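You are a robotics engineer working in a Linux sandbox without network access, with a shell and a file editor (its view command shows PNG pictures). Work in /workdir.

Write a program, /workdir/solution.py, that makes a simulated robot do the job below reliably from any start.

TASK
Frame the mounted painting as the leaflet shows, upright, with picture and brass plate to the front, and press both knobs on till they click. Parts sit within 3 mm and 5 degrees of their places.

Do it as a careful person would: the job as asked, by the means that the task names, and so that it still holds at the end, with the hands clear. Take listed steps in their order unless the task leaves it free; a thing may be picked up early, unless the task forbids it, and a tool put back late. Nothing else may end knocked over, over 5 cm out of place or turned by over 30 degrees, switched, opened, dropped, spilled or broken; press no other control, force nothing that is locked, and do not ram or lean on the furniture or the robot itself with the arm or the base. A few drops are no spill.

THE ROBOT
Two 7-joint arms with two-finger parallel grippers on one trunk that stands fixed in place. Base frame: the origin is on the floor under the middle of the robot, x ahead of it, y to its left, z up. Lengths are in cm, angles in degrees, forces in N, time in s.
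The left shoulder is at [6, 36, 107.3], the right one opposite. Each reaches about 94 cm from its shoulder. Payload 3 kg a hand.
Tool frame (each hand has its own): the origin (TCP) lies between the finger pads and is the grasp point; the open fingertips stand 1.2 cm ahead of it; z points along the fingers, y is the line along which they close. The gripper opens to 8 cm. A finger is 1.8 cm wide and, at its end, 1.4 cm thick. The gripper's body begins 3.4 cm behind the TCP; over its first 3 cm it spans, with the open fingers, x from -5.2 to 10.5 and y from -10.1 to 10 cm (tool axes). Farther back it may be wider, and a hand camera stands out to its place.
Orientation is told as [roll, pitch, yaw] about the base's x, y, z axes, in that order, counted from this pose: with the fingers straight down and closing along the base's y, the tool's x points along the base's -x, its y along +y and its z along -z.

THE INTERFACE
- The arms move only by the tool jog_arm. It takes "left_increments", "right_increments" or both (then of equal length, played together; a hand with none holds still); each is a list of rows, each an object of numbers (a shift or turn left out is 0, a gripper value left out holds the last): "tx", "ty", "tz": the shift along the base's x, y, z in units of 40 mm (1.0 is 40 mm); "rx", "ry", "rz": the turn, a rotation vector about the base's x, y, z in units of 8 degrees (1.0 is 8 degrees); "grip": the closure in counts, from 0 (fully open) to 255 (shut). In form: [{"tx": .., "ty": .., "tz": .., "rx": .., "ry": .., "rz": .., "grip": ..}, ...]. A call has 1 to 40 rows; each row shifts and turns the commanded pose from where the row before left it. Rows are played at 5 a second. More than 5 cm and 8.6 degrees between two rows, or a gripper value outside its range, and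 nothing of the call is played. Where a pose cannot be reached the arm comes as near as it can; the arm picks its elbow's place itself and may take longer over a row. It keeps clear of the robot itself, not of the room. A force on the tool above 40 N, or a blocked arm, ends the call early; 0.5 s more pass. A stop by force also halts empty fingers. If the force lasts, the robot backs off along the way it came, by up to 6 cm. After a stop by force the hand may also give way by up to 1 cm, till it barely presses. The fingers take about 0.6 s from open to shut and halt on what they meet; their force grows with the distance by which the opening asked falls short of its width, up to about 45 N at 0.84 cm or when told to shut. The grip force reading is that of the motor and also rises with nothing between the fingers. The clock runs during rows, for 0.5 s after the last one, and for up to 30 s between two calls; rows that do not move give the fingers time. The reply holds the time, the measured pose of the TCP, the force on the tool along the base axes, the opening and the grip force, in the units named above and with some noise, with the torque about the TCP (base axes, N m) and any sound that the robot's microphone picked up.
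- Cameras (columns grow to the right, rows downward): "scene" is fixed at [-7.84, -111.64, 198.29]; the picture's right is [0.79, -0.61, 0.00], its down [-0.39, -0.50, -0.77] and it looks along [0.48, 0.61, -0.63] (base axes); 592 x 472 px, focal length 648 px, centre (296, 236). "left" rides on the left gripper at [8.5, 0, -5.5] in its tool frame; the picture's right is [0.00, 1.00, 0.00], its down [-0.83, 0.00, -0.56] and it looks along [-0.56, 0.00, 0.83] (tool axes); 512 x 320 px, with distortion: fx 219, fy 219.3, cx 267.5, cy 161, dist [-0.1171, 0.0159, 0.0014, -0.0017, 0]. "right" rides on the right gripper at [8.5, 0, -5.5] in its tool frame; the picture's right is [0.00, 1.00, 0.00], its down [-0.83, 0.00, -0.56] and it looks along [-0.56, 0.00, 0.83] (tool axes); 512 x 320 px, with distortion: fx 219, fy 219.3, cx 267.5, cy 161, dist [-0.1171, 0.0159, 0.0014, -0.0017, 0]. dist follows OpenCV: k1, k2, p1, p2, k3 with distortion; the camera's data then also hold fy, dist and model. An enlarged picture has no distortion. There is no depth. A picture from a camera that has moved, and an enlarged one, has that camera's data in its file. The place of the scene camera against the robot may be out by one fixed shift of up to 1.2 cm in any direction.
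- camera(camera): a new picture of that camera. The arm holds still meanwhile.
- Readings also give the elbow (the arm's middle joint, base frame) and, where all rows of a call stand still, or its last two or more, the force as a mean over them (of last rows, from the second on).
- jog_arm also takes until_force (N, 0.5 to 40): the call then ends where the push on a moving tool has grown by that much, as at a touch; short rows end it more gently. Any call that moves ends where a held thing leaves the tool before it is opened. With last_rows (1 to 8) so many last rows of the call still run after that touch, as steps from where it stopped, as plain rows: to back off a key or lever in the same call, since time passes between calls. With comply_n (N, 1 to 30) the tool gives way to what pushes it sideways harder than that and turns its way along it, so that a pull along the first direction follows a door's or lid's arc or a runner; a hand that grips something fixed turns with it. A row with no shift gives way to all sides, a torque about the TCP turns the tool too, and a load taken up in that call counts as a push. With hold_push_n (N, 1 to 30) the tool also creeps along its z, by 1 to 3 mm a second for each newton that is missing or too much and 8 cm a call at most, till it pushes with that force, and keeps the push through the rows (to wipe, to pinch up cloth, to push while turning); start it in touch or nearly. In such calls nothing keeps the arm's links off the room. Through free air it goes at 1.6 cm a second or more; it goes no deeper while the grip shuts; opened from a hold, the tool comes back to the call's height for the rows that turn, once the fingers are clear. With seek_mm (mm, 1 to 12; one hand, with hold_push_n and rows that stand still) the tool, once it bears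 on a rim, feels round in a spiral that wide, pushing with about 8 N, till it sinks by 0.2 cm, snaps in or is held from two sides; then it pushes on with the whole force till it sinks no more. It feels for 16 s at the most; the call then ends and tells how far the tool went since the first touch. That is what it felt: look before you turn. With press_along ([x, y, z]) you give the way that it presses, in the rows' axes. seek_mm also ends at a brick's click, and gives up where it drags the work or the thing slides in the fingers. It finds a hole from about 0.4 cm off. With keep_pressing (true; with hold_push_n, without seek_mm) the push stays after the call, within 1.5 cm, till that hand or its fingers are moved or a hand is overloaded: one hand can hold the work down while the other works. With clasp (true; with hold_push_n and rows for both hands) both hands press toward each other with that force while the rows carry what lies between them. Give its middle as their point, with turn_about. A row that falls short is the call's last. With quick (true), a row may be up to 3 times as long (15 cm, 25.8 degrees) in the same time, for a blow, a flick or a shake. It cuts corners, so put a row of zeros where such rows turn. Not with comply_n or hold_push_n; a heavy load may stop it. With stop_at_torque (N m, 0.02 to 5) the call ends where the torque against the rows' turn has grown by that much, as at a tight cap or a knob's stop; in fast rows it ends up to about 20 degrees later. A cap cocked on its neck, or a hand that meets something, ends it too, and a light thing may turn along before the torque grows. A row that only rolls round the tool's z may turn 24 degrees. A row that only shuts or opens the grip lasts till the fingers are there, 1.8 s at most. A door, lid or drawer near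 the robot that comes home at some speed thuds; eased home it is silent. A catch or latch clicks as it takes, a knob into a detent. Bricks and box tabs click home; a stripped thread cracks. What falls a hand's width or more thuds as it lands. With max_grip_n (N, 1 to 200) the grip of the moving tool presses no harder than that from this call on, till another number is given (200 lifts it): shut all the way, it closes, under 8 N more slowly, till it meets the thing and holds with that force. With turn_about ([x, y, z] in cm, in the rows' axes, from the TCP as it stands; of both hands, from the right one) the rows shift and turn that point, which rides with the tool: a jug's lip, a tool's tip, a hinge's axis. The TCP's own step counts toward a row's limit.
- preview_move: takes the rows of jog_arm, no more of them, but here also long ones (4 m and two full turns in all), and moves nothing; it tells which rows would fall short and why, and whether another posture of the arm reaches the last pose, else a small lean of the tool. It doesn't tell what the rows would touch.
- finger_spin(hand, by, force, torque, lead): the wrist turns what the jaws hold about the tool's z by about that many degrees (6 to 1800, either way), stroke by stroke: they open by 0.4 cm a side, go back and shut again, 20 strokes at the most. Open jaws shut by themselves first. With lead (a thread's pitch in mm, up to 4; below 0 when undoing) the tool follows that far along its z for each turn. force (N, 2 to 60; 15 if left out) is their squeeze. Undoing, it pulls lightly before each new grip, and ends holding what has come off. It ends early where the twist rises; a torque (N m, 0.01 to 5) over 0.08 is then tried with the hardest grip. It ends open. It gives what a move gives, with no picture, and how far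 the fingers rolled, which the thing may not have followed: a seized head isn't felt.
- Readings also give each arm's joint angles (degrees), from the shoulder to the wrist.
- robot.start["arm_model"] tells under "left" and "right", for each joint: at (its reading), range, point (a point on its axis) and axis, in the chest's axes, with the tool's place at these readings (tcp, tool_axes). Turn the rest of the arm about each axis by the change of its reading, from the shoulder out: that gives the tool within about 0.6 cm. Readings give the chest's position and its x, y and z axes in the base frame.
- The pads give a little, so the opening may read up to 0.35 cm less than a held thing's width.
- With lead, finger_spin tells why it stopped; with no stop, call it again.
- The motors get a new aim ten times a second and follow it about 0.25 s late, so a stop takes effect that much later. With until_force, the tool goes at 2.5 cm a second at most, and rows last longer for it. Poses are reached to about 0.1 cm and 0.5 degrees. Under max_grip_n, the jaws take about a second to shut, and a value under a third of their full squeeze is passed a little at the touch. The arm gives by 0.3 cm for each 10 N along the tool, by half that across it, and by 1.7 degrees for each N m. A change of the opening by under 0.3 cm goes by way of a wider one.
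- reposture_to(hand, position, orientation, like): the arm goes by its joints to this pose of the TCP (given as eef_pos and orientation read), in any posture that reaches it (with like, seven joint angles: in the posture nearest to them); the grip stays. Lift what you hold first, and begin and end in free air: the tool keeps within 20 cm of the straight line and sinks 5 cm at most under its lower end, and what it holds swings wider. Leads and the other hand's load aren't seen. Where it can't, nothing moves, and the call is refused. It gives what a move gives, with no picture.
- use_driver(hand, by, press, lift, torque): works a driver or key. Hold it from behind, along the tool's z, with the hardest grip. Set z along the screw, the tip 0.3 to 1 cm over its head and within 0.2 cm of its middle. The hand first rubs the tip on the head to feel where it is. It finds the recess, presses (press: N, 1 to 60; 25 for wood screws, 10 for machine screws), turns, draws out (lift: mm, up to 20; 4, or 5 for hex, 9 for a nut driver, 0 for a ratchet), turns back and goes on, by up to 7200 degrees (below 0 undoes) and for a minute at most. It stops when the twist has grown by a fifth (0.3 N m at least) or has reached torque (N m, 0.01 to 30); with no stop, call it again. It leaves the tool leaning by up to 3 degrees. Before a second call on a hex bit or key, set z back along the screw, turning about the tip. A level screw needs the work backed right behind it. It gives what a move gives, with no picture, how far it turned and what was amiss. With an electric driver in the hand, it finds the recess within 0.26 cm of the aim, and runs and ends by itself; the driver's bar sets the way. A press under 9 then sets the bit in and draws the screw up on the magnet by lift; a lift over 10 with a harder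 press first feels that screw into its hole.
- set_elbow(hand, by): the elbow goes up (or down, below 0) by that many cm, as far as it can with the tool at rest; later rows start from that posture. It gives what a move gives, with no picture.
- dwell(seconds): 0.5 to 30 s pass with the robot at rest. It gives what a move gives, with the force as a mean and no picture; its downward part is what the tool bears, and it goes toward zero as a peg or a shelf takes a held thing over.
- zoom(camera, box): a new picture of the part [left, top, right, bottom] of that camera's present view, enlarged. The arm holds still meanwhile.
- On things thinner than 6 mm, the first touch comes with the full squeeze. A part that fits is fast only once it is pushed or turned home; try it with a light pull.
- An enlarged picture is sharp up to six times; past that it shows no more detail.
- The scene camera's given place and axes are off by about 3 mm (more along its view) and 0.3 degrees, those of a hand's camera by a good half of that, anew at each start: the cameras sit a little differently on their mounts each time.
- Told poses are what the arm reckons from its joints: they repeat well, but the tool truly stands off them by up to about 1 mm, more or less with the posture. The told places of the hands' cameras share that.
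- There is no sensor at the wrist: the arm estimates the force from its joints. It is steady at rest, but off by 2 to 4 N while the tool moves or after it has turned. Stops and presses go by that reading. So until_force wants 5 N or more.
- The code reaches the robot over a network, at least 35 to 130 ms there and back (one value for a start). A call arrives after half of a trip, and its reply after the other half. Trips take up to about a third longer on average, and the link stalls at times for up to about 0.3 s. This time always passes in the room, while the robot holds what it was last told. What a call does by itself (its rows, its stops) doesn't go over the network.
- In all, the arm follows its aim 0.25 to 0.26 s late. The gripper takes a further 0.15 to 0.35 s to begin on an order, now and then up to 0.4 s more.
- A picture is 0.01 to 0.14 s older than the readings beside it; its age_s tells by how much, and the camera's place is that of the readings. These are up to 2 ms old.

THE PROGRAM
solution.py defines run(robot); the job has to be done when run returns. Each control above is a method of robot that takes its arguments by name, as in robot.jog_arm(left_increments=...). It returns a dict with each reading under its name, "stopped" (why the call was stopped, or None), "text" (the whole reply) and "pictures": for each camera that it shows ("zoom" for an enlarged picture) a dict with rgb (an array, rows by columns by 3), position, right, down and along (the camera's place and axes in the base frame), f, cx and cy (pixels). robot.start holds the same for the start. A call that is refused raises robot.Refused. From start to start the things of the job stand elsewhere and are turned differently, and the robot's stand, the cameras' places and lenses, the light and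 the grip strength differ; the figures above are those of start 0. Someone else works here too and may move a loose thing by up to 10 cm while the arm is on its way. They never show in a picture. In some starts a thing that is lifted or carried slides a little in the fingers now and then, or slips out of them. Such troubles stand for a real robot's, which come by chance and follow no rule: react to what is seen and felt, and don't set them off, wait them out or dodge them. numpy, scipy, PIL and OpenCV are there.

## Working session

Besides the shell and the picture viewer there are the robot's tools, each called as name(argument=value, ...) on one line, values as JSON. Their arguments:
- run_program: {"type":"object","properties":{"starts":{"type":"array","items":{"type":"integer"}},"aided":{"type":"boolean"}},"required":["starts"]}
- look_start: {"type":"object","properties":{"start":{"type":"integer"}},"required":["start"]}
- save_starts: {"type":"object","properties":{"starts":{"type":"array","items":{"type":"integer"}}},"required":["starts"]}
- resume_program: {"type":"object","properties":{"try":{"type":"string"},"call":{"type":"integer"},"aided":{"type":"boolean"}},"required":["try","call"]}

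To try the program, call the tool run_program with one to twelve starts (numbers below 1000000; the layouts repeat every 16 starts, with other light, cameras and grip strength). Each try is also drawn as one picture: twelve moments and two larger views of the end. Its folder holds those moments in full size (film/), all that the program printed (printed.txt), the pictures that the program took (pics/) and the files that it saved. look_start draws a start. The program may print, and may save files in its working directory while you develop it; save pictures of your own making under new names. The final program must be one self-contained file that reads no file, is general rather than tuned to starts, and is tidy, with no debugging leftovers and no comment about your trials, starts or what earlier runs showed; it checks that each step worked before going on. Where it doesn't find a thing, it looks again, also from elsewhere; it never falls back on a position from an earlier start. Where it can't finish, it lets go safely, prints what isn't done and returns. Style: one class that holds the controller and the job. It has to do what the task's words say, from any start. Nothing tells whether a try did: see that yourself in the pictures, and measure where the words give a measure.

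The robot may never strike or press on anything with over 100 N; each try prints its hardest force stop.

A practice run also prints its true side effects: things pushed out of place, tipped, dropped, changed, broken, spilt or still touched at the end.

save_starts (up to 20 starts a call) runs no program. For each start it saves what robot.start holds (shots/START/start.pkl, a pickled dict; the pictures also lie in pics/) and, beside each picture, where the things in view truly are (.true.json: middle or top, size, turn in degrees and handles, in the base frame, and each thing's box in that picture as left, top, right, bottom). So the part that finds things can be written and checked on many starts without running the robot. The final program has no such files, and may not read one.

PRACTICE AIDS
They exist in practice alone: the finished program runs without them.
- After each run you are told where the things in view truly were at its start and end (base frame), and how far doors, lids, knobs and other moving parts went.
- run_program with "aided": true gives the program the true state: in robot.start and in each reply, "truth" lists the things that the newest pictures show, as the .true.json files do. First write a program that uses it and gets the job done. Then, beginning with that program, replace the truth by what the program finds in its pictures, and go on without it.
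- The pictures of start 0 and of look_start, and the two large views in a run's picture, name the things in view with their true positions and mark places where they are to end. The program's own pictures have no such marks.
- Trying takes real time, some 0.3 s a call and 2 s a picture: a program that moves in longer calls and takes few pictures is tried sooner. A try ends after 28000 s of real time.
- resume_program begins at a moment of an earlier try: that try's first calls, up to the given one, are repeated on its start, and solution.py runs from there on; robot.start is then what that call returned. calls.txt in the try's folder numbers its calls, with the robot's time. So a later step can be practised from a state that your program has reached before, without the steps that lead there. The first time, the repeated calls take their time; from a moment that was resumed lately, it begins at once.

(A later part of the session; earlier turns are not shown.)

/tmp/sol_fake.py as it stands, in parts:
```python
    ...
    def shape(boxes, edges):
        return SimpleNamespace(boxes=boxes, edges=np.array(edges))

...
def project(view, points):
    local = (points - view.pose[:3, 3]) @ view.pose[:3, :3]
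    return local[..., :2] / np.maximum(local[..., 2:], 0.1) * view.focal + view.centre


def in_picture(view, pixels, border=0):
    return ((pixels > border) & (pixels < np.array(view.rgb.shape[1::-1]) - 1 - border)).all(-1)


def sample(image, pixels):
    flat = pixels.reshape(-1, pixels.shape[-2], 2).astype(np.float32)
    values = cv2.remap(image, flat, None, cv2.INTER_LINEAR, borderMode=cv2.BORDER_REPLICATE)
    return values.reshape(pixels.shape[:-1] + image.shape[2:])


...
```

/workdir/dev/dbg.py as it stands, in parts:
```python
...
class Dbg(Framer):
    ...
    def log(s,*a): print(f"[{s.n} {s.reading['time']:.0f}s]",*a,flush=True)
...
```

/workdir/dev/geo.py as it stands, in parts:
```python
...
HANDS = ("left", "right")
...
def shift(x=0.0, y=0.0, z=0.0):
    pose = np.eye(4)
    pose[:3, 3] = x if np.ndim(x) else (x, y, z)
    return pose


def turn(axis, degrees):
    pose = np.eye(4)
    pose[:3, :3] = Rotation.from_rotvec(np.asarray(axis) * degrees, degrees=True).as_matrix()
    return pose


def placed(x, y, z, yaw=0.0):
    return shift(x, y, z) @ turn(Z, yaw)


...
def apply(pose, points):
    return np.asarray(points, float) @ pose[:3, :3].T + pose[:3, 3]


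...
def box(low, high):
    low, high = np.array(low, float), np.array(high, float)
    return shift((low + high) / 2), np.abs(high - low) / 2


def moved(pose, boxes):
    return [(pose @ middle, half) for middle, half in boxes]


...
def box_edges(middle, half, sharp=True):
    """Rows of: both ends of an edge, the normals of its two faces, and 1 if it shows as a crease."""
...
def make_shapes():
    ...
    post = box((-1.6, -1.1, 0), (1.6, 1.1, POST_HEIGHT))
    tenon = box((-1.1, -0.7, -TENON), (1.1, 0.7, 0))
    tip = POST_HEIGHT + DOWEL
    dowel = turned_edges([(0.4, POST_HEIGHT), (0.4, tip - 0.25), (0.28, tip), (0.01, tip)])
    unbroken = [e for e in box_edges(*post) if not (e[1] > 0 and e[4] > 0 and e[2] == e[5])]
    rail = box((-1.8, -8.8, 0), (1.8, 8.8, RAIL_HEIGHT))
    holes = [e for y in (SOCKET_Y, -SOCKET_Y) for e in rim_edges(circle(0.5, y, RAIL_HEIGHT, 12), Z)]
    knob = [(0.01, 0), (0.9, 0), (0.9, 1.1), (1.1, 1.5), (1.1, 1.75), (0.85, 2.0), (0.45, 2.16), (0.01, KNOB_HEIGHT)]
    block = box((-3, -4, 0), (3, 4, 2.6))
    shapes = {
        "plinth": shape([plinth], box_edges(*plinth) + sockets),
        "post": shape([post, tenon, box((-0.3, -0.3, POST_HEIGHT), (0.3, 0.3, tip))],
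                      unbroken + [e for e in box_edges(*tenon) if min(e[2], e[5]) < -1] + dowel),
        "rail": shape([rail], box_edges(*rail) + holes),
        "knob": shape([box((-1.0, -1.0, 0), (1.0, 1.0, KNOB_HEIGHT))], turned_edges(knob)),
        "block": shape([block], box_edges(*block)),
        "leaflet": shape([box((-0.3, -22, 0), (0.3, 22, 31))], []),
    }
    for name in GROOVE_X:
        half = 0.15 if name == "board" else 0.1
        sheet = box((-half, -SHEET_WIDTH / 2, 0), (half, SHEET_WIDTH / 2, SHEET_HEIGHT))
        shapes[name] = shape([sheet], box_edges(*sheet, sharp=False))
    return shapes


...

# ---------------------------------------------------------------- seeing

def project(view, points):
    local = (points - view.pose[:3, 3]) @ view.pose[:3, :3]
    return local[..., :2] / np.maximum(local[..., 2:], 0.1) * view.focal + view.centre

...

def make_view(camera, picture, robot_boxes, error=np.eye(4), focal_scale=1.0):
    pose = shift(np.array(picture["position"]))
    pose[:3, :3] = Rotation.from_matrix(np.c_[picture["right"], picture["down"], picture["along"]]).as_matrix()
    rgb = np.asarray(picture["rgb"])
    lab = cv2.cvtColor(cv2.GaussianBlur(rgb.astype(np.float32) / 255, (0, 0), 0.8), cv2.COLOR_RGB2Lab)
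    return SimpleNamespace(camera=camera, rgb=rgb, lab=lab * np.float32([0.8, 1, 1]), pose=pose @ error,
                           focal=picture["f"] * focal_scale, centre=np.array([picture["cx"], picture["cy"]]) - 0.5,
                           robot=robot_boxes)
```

run_program(starts=[24,25,26,27,28,29,30,31], aided=true)

```text
start 24: the program ran to its end; ended at 34 s after 23 calls; force stops 0; side effects: none; picture: runs/011_start24/film.png
truly, at the start (base frame, cm): frame plinth middle [79.6, -14.7, 76.2], turned -106.0 degrees; grooved post middle [77.2, -0.6, 76.6], turned -89.0 degrees; grooved post middle [70.0, -30.9, 76.6], turned -87.0 degrees; clear pane middle [65.1, -42.4, 84.5], turned -126.0 degrees; window mount middle [66.5, 22.0, 84.5], turned -88.0 degrees; mounted painting middle [82.5, -43.1, 84.5], turned -92.0 degrees; backing board middle [84.8, 8.9, 84.5], turned -66.0 degrees; top rail middle [60.1, -17.3, 75.7], turned -92.0 degrees; brass knob middle [67.9, -8.2, 76.1], turned -119.0 degrees; brass knob middle [68.1, -15.3, 76.1], turned -82.0 degrees; slotted block middle [65.3, -42.4, 76.3], turned -126.0 degrees; slotted block middle [66.4, 22.0, 76.3], turned -88.0 degrees; slotted block middle [82.4, -43.1, 76.3], turned -92.0 degrees
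truly, at the end (base frame, cm): frame plinth middle [79.6, -14.7, 76.2], turned -106.0 degrees; grooved post middle [77.2, -0.6, 76.6], turned -89.0 degrees; grooved post middle [70.0, -30.9, 76.6], turned -87.0 degrees; clear pane middle [65.1, -42.4, 84.5], turned -126.0 degrees; window mount middle [66.5, 22.0, 84.5], turned -88.0 degrees; mounted painting middle [82.5, -43.1, 84.5], turned -92.0 degrees; backing board middle [84.8, 8.9, 84.5], turned -66.0 degrees; top rail middle [60.1, -17.3, 75.7], turned -92.0 degrees; brass knob middle [67.9, -8.2, 76.1], turned -119.0 degrees; brass knob middle [68.1, -15.3, 76.1], turned -82.0 degrees
[15 23s] POSTURE off [  15.9   -6.3   -2.7  106.1   -7.7   61.  -104.5] [   9.8    -6.2     3.09  105.89   -6.77   61.09 -105.04]
[16 26s] POSTURE off [  16.6   -2.7   -5.6  104.1   -9.3   53.1 -165.9] [   9.65   -2.7     1.13  104.13   -8.7    52.89 -166.12]

start 25: the program ran to its end; ended at 36 s after 23 calls; force stops 0; side effects: none; picture: runs/011_start25/film.png
truly, at the start (base frame, cm): frame plinth middle [77.6, -15.4, 76.2], turned -85.0 degrees; grooved post middle [67.5, 1.0, 76.6], turned -97.0 degrees; grooved post middle [75.2, -29.8, 76.6], turned -91.0 degrees; clear pane middle [70.4, -48.6, 84.5], turned -53.0 degrees; window mount middle [69.0, 19.4, 84.5], turned -75.0 degrees; mounted painting middle [83.3, -44.0, 84.5], turned -122.0 degrees; backing board middle [87.5, 7.1, 84.5], turned -95.0 degrees; top rail middle [59.9, -22.8, 75.7], turned -88.0 degrees; brass knob middle [65.5, -11.2, 76.1], turned -83.0 degrees; brass knob middle [65.8, -23.3, 76.1], turned -106.0 degrees; slotted block middle [68.9, 19.4, 76.3], turned -75.0 degrees
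truly, at the end (base frame, cm): frame plinth middle [77.6, -15.4, 76.2], turned -85.0 degrees; grooved post middle [67.5, 1.0, 76.6], turned -97.0 degrees; grooved post middle [75.2, -29.8, 76.6], turned -91.0 degrees; clear pane middle [70.4, -48.6, 84.5], turned -53.0 degrees; window mount middle [69.0, 19.4, 84.5], turned -75.0 degrees; mounted painting middle [83.3, -44.0, 84.5], turned -122.0 degrees; backing board middle [87.5, 7.1, 84.5], turned -95.0 degrees; top rail middle [59.9, -22.8, 75.7], turned -88.0 degrees; brass knob middle [65.5, -11.2, 76.1], turned -83.0 degrees; brass knob middle [65.8, -23.3, 76.1], turned -106.0 degrees

start 26: the program ran to its end; ended at 39 s after 23 calls; force stops 0; side effects: none; picture: runs/011_start26/film.png
truly, at the start (base frame, cm): frame plinth middle [79.0, -18.9, 76.2], turned -83.0 degrees; grooved post middle [72.3, -1.0, 76.6], turned -108.0 degrees; grooved post middle [76.8, -32.8, 76.6], turned -89.0 degrees; clear pane middle [80.0, -55.6, 84.5], turned -81.0 degrees; window mount middle [67.6, 11.1, 84.5], turned -64.0 degrees; mounted painting middle [86.2, -41.9, 84.5], turned -109.0 degrees; backing board middle [91.1, 5.6, 84.5], turned -119.0 degrees; top rail middle [59.8, -15.9, 75.7], turned -95.0 degrees; brass knob middle [69.9, -8.6, 76.1], turned -89.0 degrees; brass knob middle [68.1, -24.8, 76.1], turned -78.0 degrees; slotted block middle [67.4, 11.0, 76.3], turned -64.0 degrees; slotted block middle [86.1, -41.8, 76.3], turned -109.0 degrees; slotted block middle [80.2, -55.6, 76.3], turned -81.0 degrees
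truly, at the end (base frame, cm): frame plinth middle [79.0, -18.9, 76.2], turned -83.0 degrees; grooved post middle [72.3, -1.0, 76.6], turned -108.0 degrees; grooved post middle [76.8, -32.8, 76.6], turned -89.0 degrees; clear pane middle [80.0, -55.6, 84.5], turned -81.0 degrees; window mount middle [67.6, 11.1, 84.5], turned -64.0 degrees; mounted painting middle [86.2, -41.9, 84.5], turned -109.0 degrees; backing board middle [91.1, 5.6, 84.5], turned -119.0 degrees; top rail middle [59.8, -15.9, 75.7], turned -95.0 degrees; brass knob middle [69.9, -8.6, 76.1], turned -89.0 degrees; brass knob middle [68.1, -24.8, 76.1], turned -78.0 degrees

start 27: the program ran to its end; ended at 36 s after 23 calls; force stops 0; side effects: none; picture: runs/011_start27/film.png
truly, at the start (base frame, cm): frame plinth middle [78.0, -14.3, 76.2], turned -94.0 degrees; grooved post middle [75.9, -0.7, 76.6], turned -90.0 degrees; grooved post middle [69.2, -33.6, 76.6], turned -89.0 degrees; clear pane middle [68.8, -49.5, 84.5], turned -111.0 degrees; window mount middle [74.1, 17.2, 84.5], turned -104.0 degrees; mounted painting middle [88.2, -43.5, 84.5], turned -80.0 degrees; backing board middle [87.6, 6.6, 84.5], turned -74.0 degrees; top rail middle [62.8, -15.3, 75.7], turned -98.0 degrees; brass knob middle [69.7, -8.6, 76.1], turned -77.0 degrees; brass knob middle [68.7, -17.1, 76.1], turned -101.0 degrees; slotted block middle [69.0, -49.5, 76.3], turned -111.0 degrees; slotted block middle [74.0, 17.2, 76.3], turned -104.0 degrees; slotted block middle [88.0, -43.5, 76.3], turned -80.0 degrees; slotted block middle [87.5, 6.6, 76.3], turned -74.0 degrees
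truly, at the end (base frame, cm): frame plinth middle [78.0, -14.3, 76.2], turned -94.0 degrees; grooved post middle [75.9, -0.7, 76.6], turned -90.0 degrees; grooved post middle [69.2, -33.6, 76.6], turned -89.0 degrees; clear pane middle [68.8, -49.5, 84.5], turned -111.0 degrees; window mount middle [74.1, 17.2, 84.5], turned -104.0 degrees; mounted painting middle [88.2, -43.5, 84.5], turned -80.0 degrees; backing board middle [87.6, 6.6, 84.5], turned -74.0 degrees; top rail middle [62.8, -15.3, 75.7], turned -98.0 degrees; brass knob middle [69.7, -8.6, 76.1], turned -77.0 degrees; brass knob middle [68.7, -17.1, 76.1], turned -101.0 degrees

start 28: the program ran to its end; ended at 37 s after 23 calls; force stops 0; side effects: none; picture: runs/011_start28/film.png
truly, at the start (base frame, cm): frame plinth middle [79.6, -15.2, 76.2], turned -99.0 degrees; grooved post middle [68.3, 1.8, 76.6], turned -75.0 degrees; grooved post middle [69.4, -29.8, 76.6], turned -91.0 degrees; clear pane middle [68.1, -43.0, 84.5], turned -116.0 degrees; window mount middle [78.0, 17.4, 84.5], turned -81.0 degrees; mounted painting middle [85.7, -42.2, 84.5], turned -72.0 degrees; backing board middle [90.2, 9.2, 84.5], turned -73.0 degrees; top rail middle [60.6, -12.9, 75.7], turned -90.0 degrees; brass knob middle [66.8, -9.2, 76.1], turned -91.0 degrees; brass knob middle [70.8, -11.4, 76.1], turned -83.0 degrees; slotted block middle [77.8, 17.3, 76.3], turned -81.0 degrees; slotted block middle [68.3, -43.1, 76.3], turned -116.0 degrees; slotted block middle [90.1, 9.2, 76.3], turned -73.0 degrees
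truly, at the end (base frame, cm): frame plinth middle [79.6, -15.2, 76.2], turned -99.0 degrees; grooved post middle [68.3, 1.8, 76.6], turned -75.0 degrees; grooved post middle [69.4, -29.8, 76.6], turned -91.0 degrees; clear pane middle [68.1, -43.0, 84.5], turned -116.0 degrees; window mount middle [78.0, 17.4, 84.5], turned -81.0 degrees; mounted painting middle [85.7, -42.2, 84.5], turned -72.0 degrees; backing board middle [90.2, 9.2, 84.5], turned -73.0 degrees; top rail middle [60.6, -12.9, 75.7], turned -90.0 degrees; brass knob middle [66.8, -9.2, 76.1], turned -91.0 degrees; brass knob middle [70.8, -11.4, 76.1], turned -83.0 degrees
[15 26s] POSTURE off [  17.5   -6.1   -4.2  105.8   -7.9   61.3 -104.4] [  10.46   -6.17    2.52  105.88   -6.94   61.18 -104.88]
[16 28s] POSTURE off [  18.1   -2.7   -7.1  104.1   -9.3   53.  -165.9] [   9.64   -2.7     1.13  104.16   -8.71   52.87 -166.11]

start 29: the program ran to its end; ended at 37 s after 23 calls; force stops 0; side effects: none; picture: runs/011_start29/film.png
truly, at the start (base frame, cm): frame plinth middle [82.6, -18.5, 76.2], turned -87.0 degrees; grooved post middle [67.8, 0.1, 76.6], turned -88.0 degrees; grooved post middle [75.9, -32.7, 76.6], turned -90.0 degrees; clear pane middle [76.5, -42.7, 84.5], turned -69.0 degrees; window mount middle [71.0, 17.9, 84.5], turned -128.0 degrees; mounted painting middle [87.4, -41.6, 84.5], turned -112.0 degrees; backing board middle [83.7, 10.2, 84.5], turned -88.0 degrees; top rail middle [61.7, -17.3, 75.7], turned -104.0 degrees; brass knob middle [72.3, -10.8, 76.1], turned -98.0 degrees; brass knob middle [70.9, -24.9, 76.1], turned -121.0 degrees; slotted block middle [70.9, 18.0, 76.3], turned -128.0 degrees; slotted block middle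 [83.5, 10.2, 76.3], turned -88.0 degrees
truly, at the end (base frame, cm): frame plinth middle [82.6, -18.5, 76.2], turned -87.0 degrees; grooved post middle [67.8, 0.1, 76.6], turned -88.0 degrees; grooved post middle [75.9, -32.7, 76.6], turned -90.0 degrees; clear pane middle [76.5, -42.7, 84.5], turned -69.0 degrees; window mount middle [71.0, 17.9, 84.5], turned -128.0 degrees; mounted painting middle [87.4, -41.6, 84.5], turned -112.0 degrees; backing board middle [83.7, 10.2, 84.5], turned -88.0 degrees; top rail middle [61.7, -17.3, 75.7], turned -104.0 degrees; brass knob middle [72.3, -10.8, 76.1], turned -98.0 degrees; brass knob middle [70.9, -24.9, 76.1], turned -121.0 degrees
[15 26s] POSTURE off [  16.8   -6.3   -3.6  106.    -7.7   61.1 -104.7] [  10.17   -6.14    2.75  105.82   -6.87   61.21 -104.98]
[16 28s] POSTURE off [  17.4   -2.8   -6.4  104.3   -9.4   52.8 -165.5] [   9.65   -2.71    1.13  104.18   -8.71   52.87 -166.12]

start 30: the program ran to its end; ended at 37 s after 23 calls; force stops 0; side effects: none; picture: runs/011_start30/film.png
truly, at the start (base frame, cm): frame plinth middle [83.1, -14.8, 76.2], turned -107.0 degrees; grooved post middle [74.9, -0.7, 76.6], turned -90.0 degrees; grooved post middle [71.5, -32.1, 76.6], turned -104.0 degrees; clear pane middle [70.2, -43.4, 84.5], turned -60.0 degrees; window mount middle [70.4, 11.2, 84.5], turned -68.0 degrees; mounted painting middle [94.5, -41.1, 84.5], turned -85.0 degrees; backing board middle [83.4, 6.7, 84.5], turned -66.0 degrees; top rail middle [60.6, -17.0, 75.7], turned -84.0 degrees; brass knob middle [66.3, -10.8, 76.1], turned -87.0 degrees; brass knob middle [69.8, -23.6, 76.1], turned -58.0 degrees; slotted block middle [70.2, 11.1, 76.3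], turned -68.0 degrees; slotted block middle [83.3, 6.7, 76.3], turned -66.0 degrees; slotted block middle [70.4, -43.3, 76.3], turned -60.0 degrees
truly, at the end (base frame, cm): frame plinth middle [83.1, -14.8, 76.2], turned -107.0 degrees; grooved post middle [74.9, -0.7, 76.6], turned -90.0 degrees; grooved post middle [71.5, -32.1, 76.6], turned -104.0 degrees; clear pane middle [70.2, -43.4, 84.5], turned -60.0 degrees; window mount middle [70.4, 11.2, 84.5], turned -68.0 degrees; mounted painting middle [94.5, -41.1, 84.5], turned -85.0 degrees; backing board middle [83.4, 6.7, 84.5], turned -66.0 degrees; top rail middle [60.6, -17.0, 75.7], turned -84.0 degrees; brass knob middle [66.3, -10.8, 76.1], turned -87.0 degrees; brass knob middle [69.8, -23.6, 76.1], turned -58.0 degrees
[15 26s] POSTURE off [  17.2   -6.1   -3.8  105.8   -7.9   61.5 -104.4] [  10.31   -6.13    2.62  105.85   -6.91   61.23 -104.82]
[16 28s] POSTURE off [  17.8   -2.7   -6.7  104.1   -9.5   53.  -165.6] [   9.66   -2.75    1.12  104.23   -8.71   52.85 -166.09]

start 31: the program ran to its end; ended at 36 s after 23 calls; force stops 0; side effects: none; picture: runs/011_start31/film.png
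truly, at the start (base frame, cm): frame plinth middle [77.2, -16.1, 76.2], turned -86.0 degrees; grooved post middle [74.2, 3.5, 76.6], turned -87.0 degrees; grooved post middle [68.7, -31.6, 76.6], turned -89.0 degrees; clear pane middle [72.9, -51.6, 84.5], turned -101.0 degrees; window mount middle [73.7, 16.2, 84.5], turned -55.0 degrees; mounted painting middle [83.5, -44.6, 84.5], turned -115.0 degrees; backing board middle [92.3, 8.6, 84.5], turned -80.0 degrees; top rail middle [61.0, -16.4, 75.7], turned -97.0 degrees; brass knob middle [69.1, -9.5, 76.1], turned -71.0 degrees; brass knob middle [68.3, -17.9, 76.1], turned -85.0 degrees; slotted block middle [73.5, 16.1, 76.3], turned -55.0 degrees; slotted block middle [92.2, 8.5, 76.3], turned -80.0 degrees
truly, at the end (base frame, cm): frame plinth middle [77.2, -16.1, 76.2], turned -86.0 degrees; grooved post middle [74.2, 3.5, 76.6], turned -87.0 degrees; grooved post middle [68.7, -31.6, 76.6], turned -89.0 degrees; clear pane middle [72.9, -51.6, 84.5], turned -101.0 degrees; window mount middle [73.7, 16.2, 84.5], turned -55.0 degrees; mounted painting middle [83.5, -44.6, 84.5], turned -115.0 degrees; backing board middle [92.3, 8.6, 84.5], turned -80.0 degrees; top rail middle [61.0, -16.4, 75.7], turned -97.0 degrees; brass knob middle [69.1, -9.5, 76.1], turned -71.0 degrees; brass knob middle [68.3, -17.9, 76.1], turned -85.0 degrees
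[15 25s] POSTURE off [  17.7   -6.2   -4.3  106.    -8.    61.1 -104.6] [  10.48   -6.16    2.48  105.86   -6.94   61.25 -104.9 ]
[16 27s] POSTURE off [  18.2   -2.7   -7.3  104.    -9.1   53.1 -165.9] [   9.67   -2.74    1.12  104.19   -8.71   52.88 -166.1 ]
```

```bash
cd /workdir && cat > dev/sv.py <<'E'
from fake import *
import glob
def load(k):
    f=glob.glob(f'/workdir/runs/01[01]_start{k+16}/survey_*.pkl')[0]
    views,T=pickle.load(open(f,'rb'))
    for v in views: relab(v)
    return views,T
def relab(v):
    v.lab=cv2.cvtColor(cv2.GaussianBlur(v.rgb.astype(np.float32)/255,(0,0),0.8),cv2.COLOR_RGB2Lab)*np.float32([0.8,1,1])
def tile(ims,cols):
    h=max(i.shape[0] for i in ims);w=max(i.shape[1] for i in ims)
    M=np.zeros((-(-len(ims)//cols)*h,cols*w,3),np.uint8)
    for k,i in enumerate(ims):
        r,c=divmod(k,cols); M[r*h:r*h+i.shape[0],c*w:c*w+i.shape[1]]=i if i.ndim==3 else i[...,None]
    return M
E
cd dev; python3 - <<'E'
from sv import *
ims=[]
for k in (6,10):
    views,T=load(k); print([ (round(v.focal),v.rgb.shape) for v in views]); ims+=[v.rgb[...,::-1] for v in views]
cv2.imwrite('/tmp/a.png',tile(ims,3))
E
```

```text
[(337, (320, 512, 3)), (300, (320, 512, 3)), (346, (320, 512, 3)), (342, (320, 512, 3)), (332, (320, 512, 3)), (275, (320, 512, 3))]
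[(337, (320, 512, 3)), (298, (320, 512, 3)), (347, (320, 512, 3)), (344, (320, 512, 3)), (334, (320, 512, 3)), (274, (320, 512, 3))]
```

View /tmp/a.png

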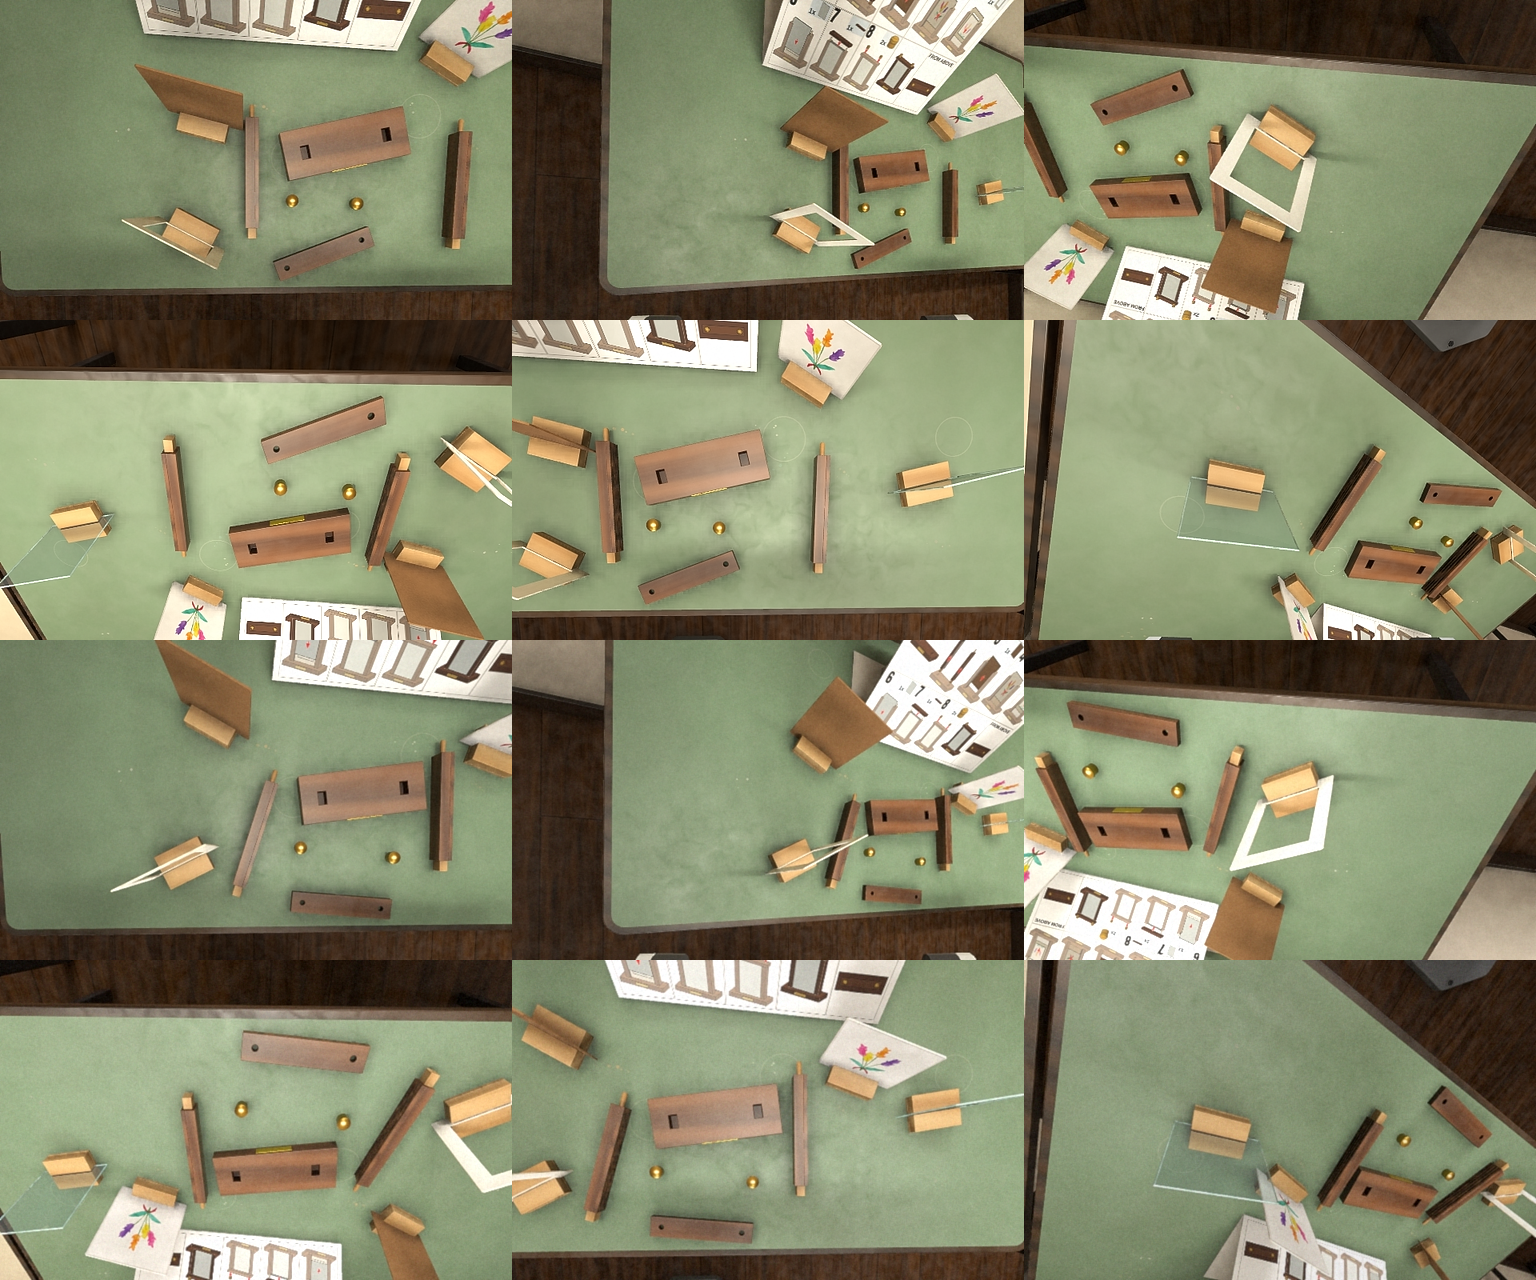

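```bash
cd /workdir/dev; cat > see1.py <<'E'
from sv import *
CELL=0.25
GRID=np.stack(np.meshgrid(np.arange(45,125,CELL),np.arange(-85,55,CELL),indexing='ij'),-1)
def bare(view):
    rgb=cv2.GaussianBlur(view.rgb.astype(np.float32),(0,0),0.8)
    return (rgb[...,1]-rgb[...,0])/(rgb[...,1]+rgb[...,0]+10)
def top_view(view,image,z):
    px=project(view,np.dstack([GRID,np.full(GRID.shape[:2],z)]))
    return sample(image,px),in_picture(view,px)
if __name__=='__main__':
    ims=[]
    for k in range(16):
        views,T=load(k); free=0; L=[]
        for v in views:
            g,inside=top_view(v,bare(v),75.6)
            core=inside&(abs(GRID[...,0]-75)<18)&(abs(GRID[...,1]+12)<50)
            lvl=np.percentile(g[core],60); L.append((round(float(lvl),3),round(float(np.percentile(g[core&(g>lvl-.06)],3)),3)))
            free=free+((g>lvl-0.06)&inside)
        print(k,L)
        ims.append((np.minimum(free,3)*85).astype(np.uint8)[::-1,::-1])
    cv2.imwrite('/tmp/a.png',cv2.resize(tile(ims,4),None,fx=.8,fy=.8,interpolation=cv2.INTER_AREA))
E
python3 see1.py
```

```text
0 [(0.061, 0.036), (0.063, 0.027), (0.06, 0.025), (0.08, 0.053), (0.076, 0.051), (0.082, 0.045)]
1 [(0.048, 0.024), (0.051, 0.02), (0.049, 0.001), (0.058, 0.031), (0.053, 0.031), (0.06, 0.023)]
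2 [(0.053, 0.029), (0.054, 0.021), (0.053, 0.016), (0.05, 0.025), (0.045, 0.02), (0.052, 0.021)]
3 [(0.046, 0.018), (0.047, 0.01), (0.046, -0.003), (0.041, -0.005), (0.036, 0.007), (0.043, 0.002)]
4 [(0.039, 0.012), (0.04, 0.004), (0.039, 0.003), (0.041, -0.0), (0.036, 0.003), (0.043, 0.003)]
5 [(0.062, 0.037), (0.064, 0.026), (0.063, 0.028), (0.058, 0.036), (0.053, 0.028), (0.062, 0.025)]
6 [(0.05, 0.026), (0.052, 0.02), (0.052, 0.02), (0.043, 0.016), (0.038, 0.016), (0.048, 0.017)]
7 [(0.072, 0.045), (0.073, 0.036), (0.072, 0.034), (0.035, 0.011), (0.03, 0.006), (0.036, 0.0)]
8 [(0.057, 0.031), (0.06, 0.023), (0.058, 0.013), (0.048, 0.022), (0.044, 0.019), (0.049, 0.018)]
9 [(0.072, 0.047), (0.073, 0.035), (0.073, 0.034), (0.043, 0.014), (0.039, 0.009), (0.046, 0.01)]
10 [(0.056, 0.032), (0.058, 0.026), (0.057, 0.001), (0.051, 0.006), (0.047, 0.017), (0.055, 0.015)]
11 [(0.062, 0.035), (0.063, 0.023), (0.061, 0.021), (0.05, 0.022), (0.045, 0.017), (0.052, 0.013)]
12 [(0.059, 0.029), (0.062, 0.027), (0.061, 0.027), (0.056, 0.024), (0.05, 0.023), (0.057, 0.016)]
13 [(0.046, 0.02), (0.048, 0.013), (0.047, 0.013), (0.058, 0.027), (0.054, 0.03), (0.06, 0.022)]
14 [(0.025, -0.002), (0.028, -0.001), (0.026, -0.016), (0.064, 0.032), (0.061, 0.038), (0.066, 0.027)]
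15 [(0.06, 0.035), (0.063, 0.029), (0.06, 0.026), (0.058, 0.024), (0.053, 0.022), (0.06, 0.019)]
```

View /tmp/a.png

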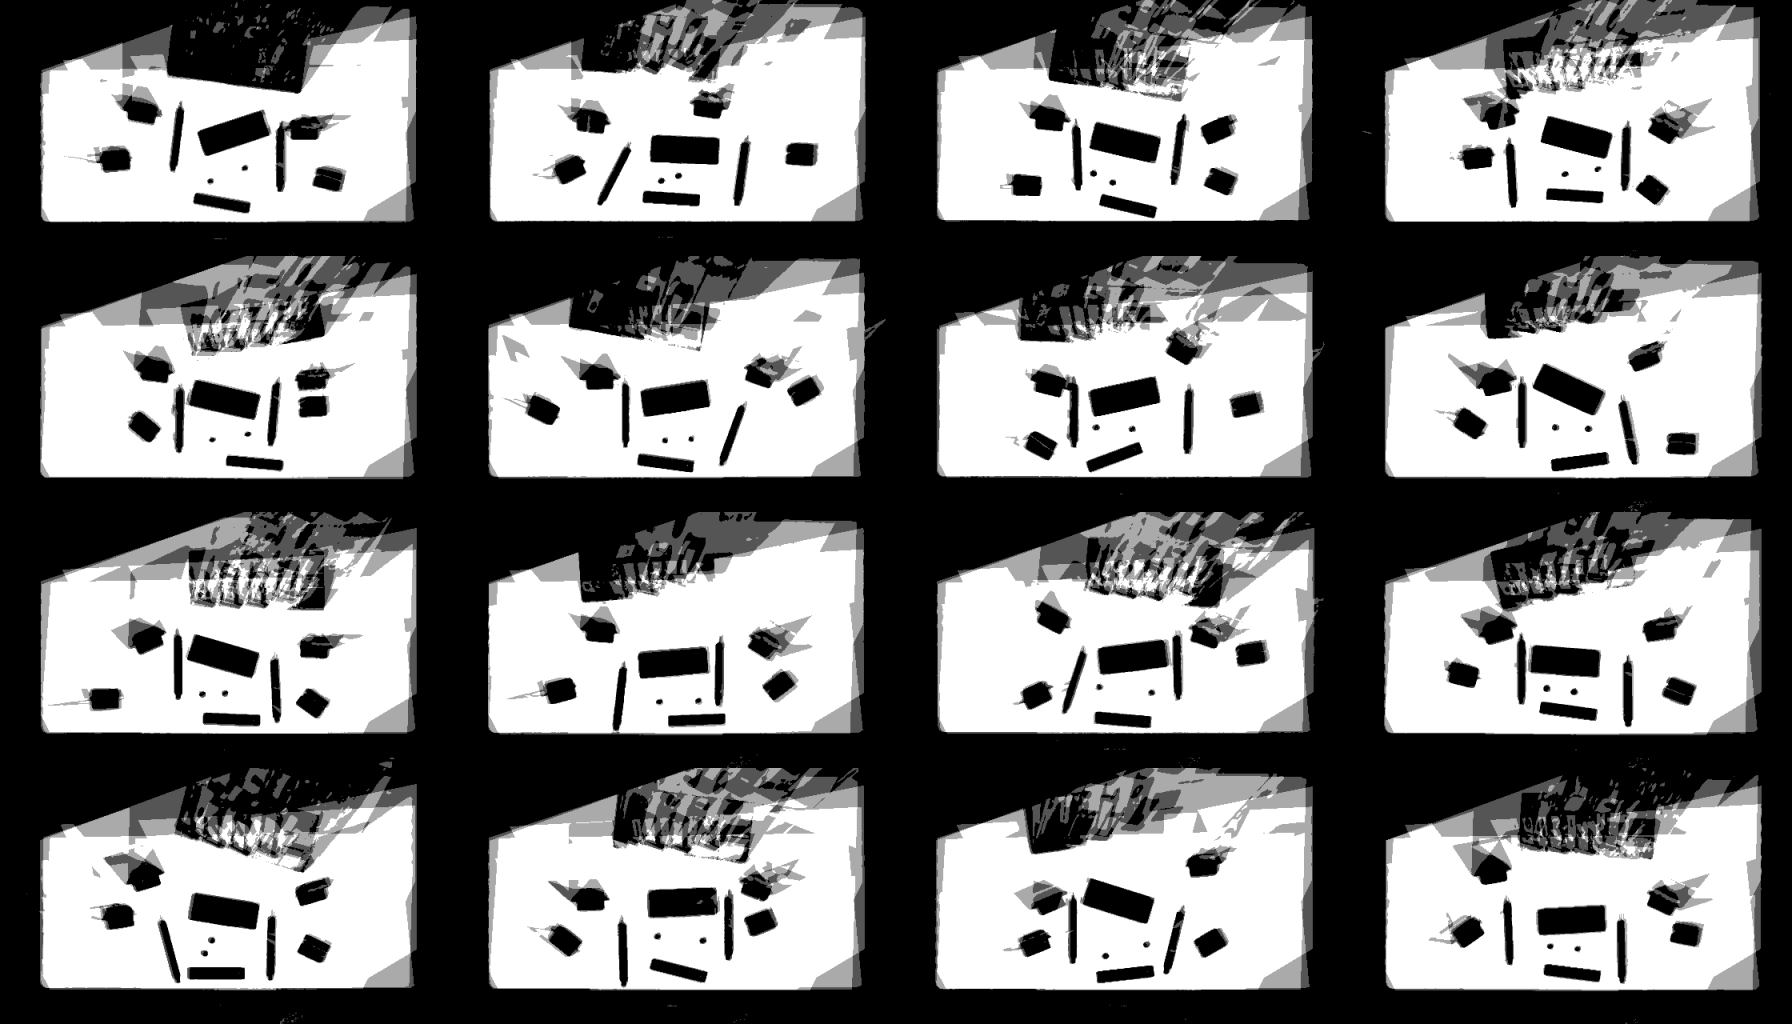

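```bash
cd /workdir/dev; python3 - <<'E'
s=open('geo.py').read()
s=s.replace('''    block = box((-3, -4, 0), (3, 4, 2.6))
''','''    block = box((-3, -4, 0), (3, 4, 2.6))
    page = box((-0.1, -21, 0), (0.1, 21, 29.7))
    leaflet = moved(turn(Y, 26), [page]) + moved(shift(26) @ turn(Y, -26), [page])
''')
s=s.replace('''shape([box((-0.3, -22, 0), (0.3, 22, 31))], []),''','''shape(leaflet, box_edges(*leaflet[0], sharp=False)),''')
a=s.index("def make_view(")
s=s[:a]+'''def make_view(camera, picture, robot_boxes, error=np.eye(4), focal_scale=1.0):
    pose = shift(np.array(picture["position"]))
    pose[:3, :3] = Rotation.from_matrix(np.c_[picture["right"], picture["down"], picture["along"]]).as_matrix()
    view = SimpleNamespace(camera=camera, rgb=np.asarray(picture["rgb"]), pose=pose @ error, robot=robot_boxes,
                           focal=picture["f"] * focal_scale, centre=np.array([picture["cx"], picture["cy"]]) - 0.5)
    return develop(view)


def develop(view):
    smooth = cv2.GaussianBlur(view.rgb.astype(np.float32) / 255, (0, 0), 0.8)
    view.lab = cv2.cvtColor(smooth, cv2.COLOR_RGB2Lab) * np.float32([0.8, 1, 1])
    view.tint = np.log((smooth[..., 1:2] + 0.04) / (smooth[..., ::2] + 0.04))
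    return view


def look_up(view, image, points):
    """The image's values where the points show, and which of the points are in the picture."""
    pixels = project(view, points)
    values = sample(image, pixels if pixels.ndim > 2 else pixels[None]).reshape(pixels.shape[:-1] + image.shape[2:])
    return values, in_picture(view, pixels) & ((points - view.pose[:3, 3]) @ view.pose[:3, 2] > 1)


def lattice(middle, half, step):
    """Evenly spread points in a box."""
    axes = [np.linspace(-h, h, 2 * int(h / step) + 1) if h >= step else [0.0] for h in half]
    return apply(middle, np.stack(np.meshgrid(*axes, indexing="ij"), -1))


def table_mask(view, table_tint):
    """1 where the picture shows the bare table top, 0 elsewhere."""
    off = view.tint - table_tint
    return np.clip((off[..., 0] + 0.4 * np.minimum(off[..., 1], 0) + 0.17) / 0.08, 0, 1).astype(np.float32)


def footprints(plan, covered, size, yaws, ring=1.0):
    """For each yaw, how well and where a rectangle best fits a covered patch of a plan of the table."""
    centre, found = plan[len(plan) // 2, plan.shape[1] // 2], []
    inner, outer = (tuple(2 * int(s / CELL / 2) + 1 for s in size[::-1] + grow) for grow in (-0.2, 2 * ring + 0.5))
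    share = np.prod(inner) / np.prod(outer)
    reach = np.linalg.norm(plan[0, 0] - centre)
    square = lattice(np.eye(4), (reach, reach, 0), CELL)[:, :, 0, :2].astype(np.float32)
    for yaw in yaws:
        spots = square @ turn(Z, yaw)[:2, :2].T.astype(np.float32) + np.float32(centre[:2])
        turned = sample(covered, (spots - np.float32(plan[0, 0, :2]))[..., ::-1] / CELL)
        inside = cv2.blur(turned, inner)
        score = 3 * inside - 2 - (cv2.blur(turned, outer) - share * inside) / (1 - share)
        best = np.unravel_index(score.argmax(), score.shape)
        found.append((float(score[best]), placed(*spots[best], 0, yaw)))
    return sorted(found, key=lambda entry: -entry[0])
'''
s=s.replace("# ---------------------------------------------------------------- seeing\n","# ---------------------------------------------------------------- seeing\n\nCELL = 0.25\n\n")
open('geo.py','w').write(s)
s=open('sv.py').read()
s=s.replace("    for v in views: relab(v)","    for v in views: develop(v)")
open('sv.py','w').write(s)
E
cat > see1.py <<'E'
from sv import *
def hull(views):
    plan=lattice(shift(85,-15,75.6),(40,70,0),CELL)[:,:,0]
    core=lattice(shift(75,-12,75),(18,50,0),1.0)[:,:,0]
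    tint={h:np.median(np.concatenate([t[i] for t,i in (look_up(v,v.tint,core) for v in views if v.camera==h)]),0) for h in HANDS}
    free=0
    for v in views:
        v.bare=table_mask(v,tint[v.camera]); b,i=look_up(v,v.bare,plan); free=free+b*i
    return plan,free,tint
if __name__=='__main__':
    ims=[]
    for k in range(16):
        views,T=load(k); plan,free,tint=hull(views)
        f=np.minimum(free,1)
        xs=plan[:,0,0][f.mean(1)>0.3]; ys=plan[0,:,1][f.mean(0)>0.3]
        print(k,tint,xs[[0,-1]],ys[[0,-1]])
        ims.append((np.minimum(free,2)*127).astype(np.uint8)[::-1,::-1])
    cv2.imwrite('/tmp/a.png',cv2.resize(tile(ims,4),None,fx=.8,fy=.8,interpolation=cv2.INTER_AREA))
E
python3 see1.py
```

```text
0 {'left': array([0.11, 0.2 ], dtype=float32), 'right': array([0.15, 0.17], dtype=float32)} [ 55.5 113. ] [-75.  42.]
1 {'left': array([0.09, 0.23], dtype=float32), 'right': array([0.11, 0.22], dtype=float32)} [ 55.75 111.75] [-75.5   41.75]
2 {'left': array([0.1 , 0.22], dtype=float32), 'right': array([0.09, 0.19], dtype=float32)} [ 55.75 112.75] [-75.25  42.  ]
3 {'left': array([0.08, 0.23], dtype=float32), 'right': array([0.07, 0.23], dtype=float32)} [ 55.5  113.75] [-75.  42.]
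4 {'left': array([0.07, 0.24], dtype=float32), 'right': array([0.07, 0.23], dtype=float32)} [ 55.25 115.5 ] [-75.25  42.25]
5 {'left': array([0.12, 0.22], dtype=float32), 'right': array([0.11, 0.23], dtype=float32)} [ 55.5  111.75] [-75.25  42.25]
6 {'left': array([0.09, 0.28], dtype=float32), 'right': array([0.08, 0.27], dtype=float32)} [ 55.75 111.5 ] [-75.25  42.  ]
7 {'left': array([0.13, 0.19], dtype=float32), 'right': array([0.06, 0.2 ], dtype=float32)} [ 55.5 112. ] [-75.5  42. ]
8 {'left': array([0.11, 0.23], dtype=float32), 'right': array([0.09, 0.22], dtype=float32)} [ 55.75 115.  ] [-75.25  42.  ]
9 {'left': array([0.13, 0.23], dtype=float32), 'right': array([0.08, 0.26], dtype=float32)} [ 55.5 111.5] [-75.    42.25]
10 {'left': array([0.11, 0.25], dtype=float32), 'right': array([0.09, 0.23], dtype=float32)} [ 55.75 114.  ] [-75.75  42.  ]
11 {'left': array([0.11, 0.24], dtype=float32), 'right': array([0.09, 0.25], dtype=float32)} [ 55.5 112. ] [-75.5   42.25]
12 {'left': array([0.11, 0.25], dtype=float32), 'right': array([0.1 , 0.24], dtype=float32)} [ 55.75 113.75] [-75.25  42.25]
13 {'left': array([0.08, 0.24], dtype=float32), 'right': array([0.11, 0.23], dtype=float32)} [ 55.5 113. ] [-75.25  42.25]
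14 {'left': array([0.05, 0.25], dtype=float32), 'right': array([0.12, 0.21], dtype=float32)} [ 55.5 122. ] [-75.25  42.25]
15 {'left': array([0.11, 0.24], dtype=float32), 'right': array([0.1 , 0.22], dtype=float32)} [ 55.5 113. ] [-75.5   41.75]
```

View /tmp/a.png

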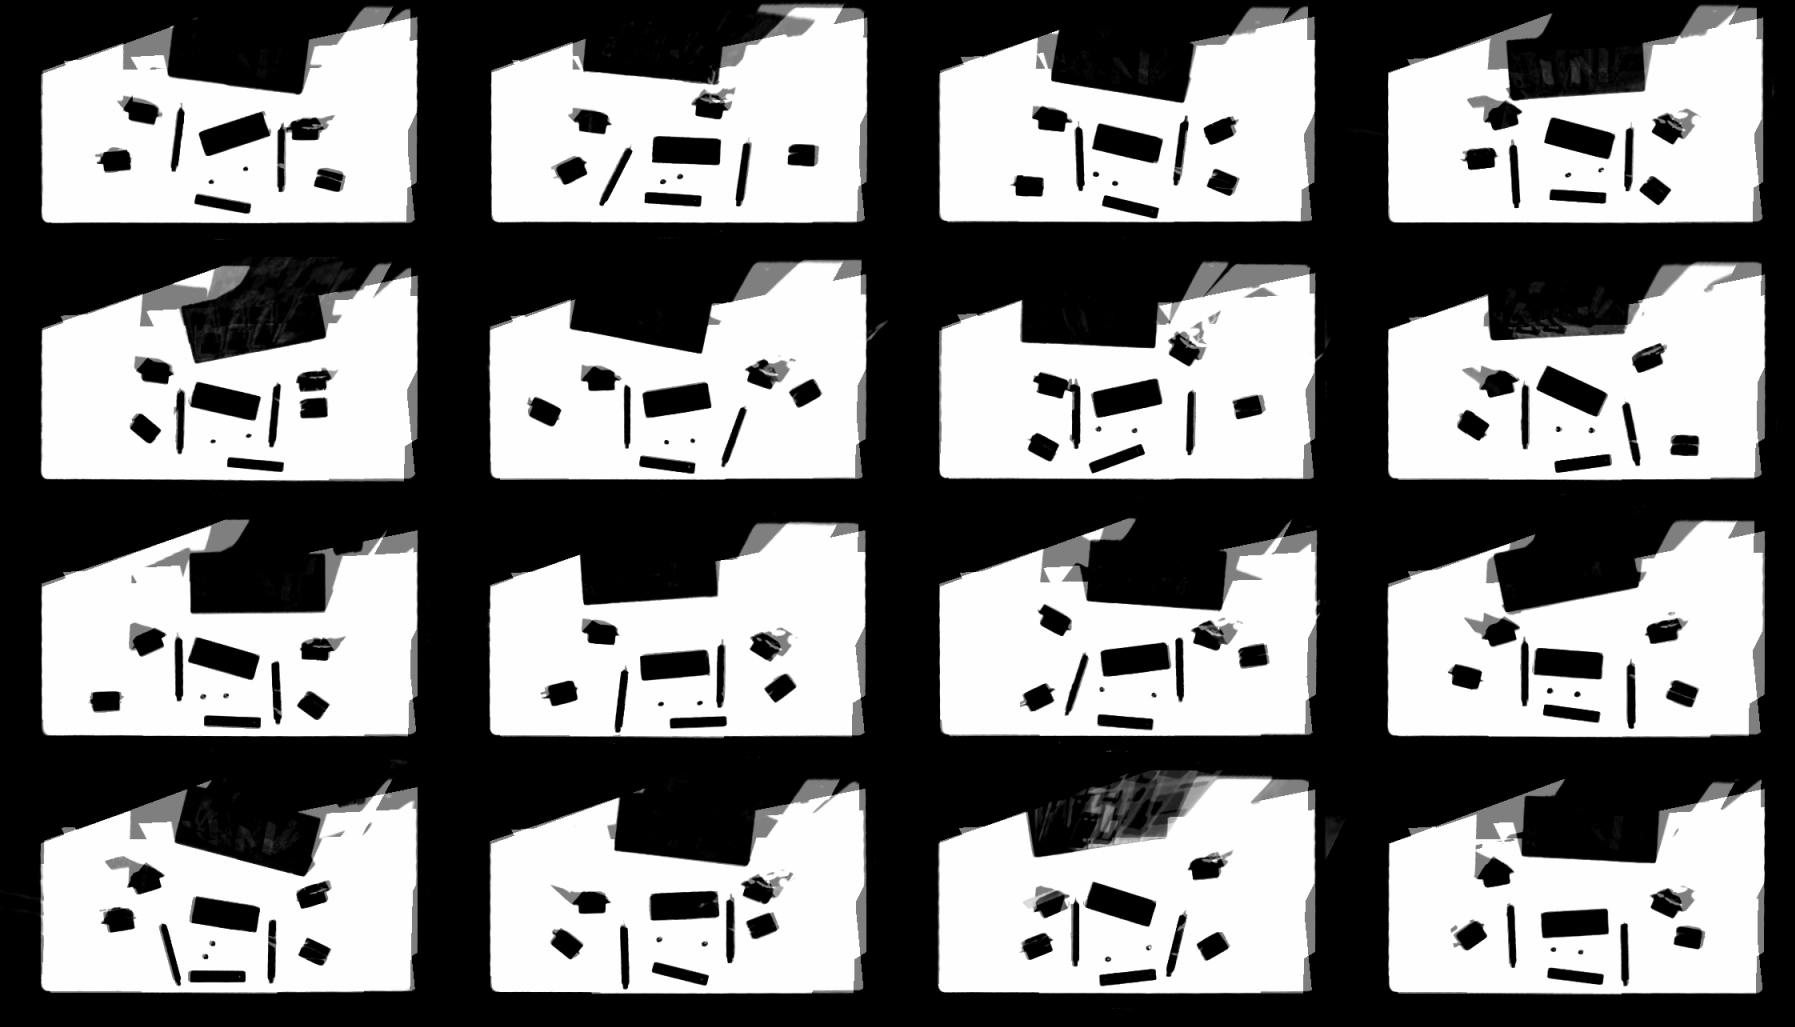

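```bash
cd /workdir/dev; python3 - <<'E'
s=open('geo.py').read()
s=s.replace('''    return np.clip((off[..., 0] + 0.4 * np.minimum(off[..., 1], 0) + 0.17) / 0.08, 0, 1).astype(np.float32)''',
'''    green = off[..., 0] + 0.4 * np.minimum(off[..., 1], 0) - 0.4 * np.maximum(off[..., 1] - 0.25, 0)
    return (np.clip((green + 0.15) / 0.07, 0, 1) * (view.rgb[..., 0] < 243)).astype(np.float32)''')
open('geo.py','w').write(s)
E
python3 - <<'E'
from see1 import *
ims=[]
for k,js in ((14,(0,2)),(4,(3,5)),(3,(2,5))):
    views,T=load(k); hull(views)
    for j in js: ims+=[views[j].rgb[...,::-1],(views[j].bare*255).astype(np.uint8)]
cv2.imwrite('/tmp/a.png',cv2.resize(tile(ims,4),None,fx=.8,fy=.8,interpolation=cv2.INTER_AREA))
E
```

```text
(no output)
```

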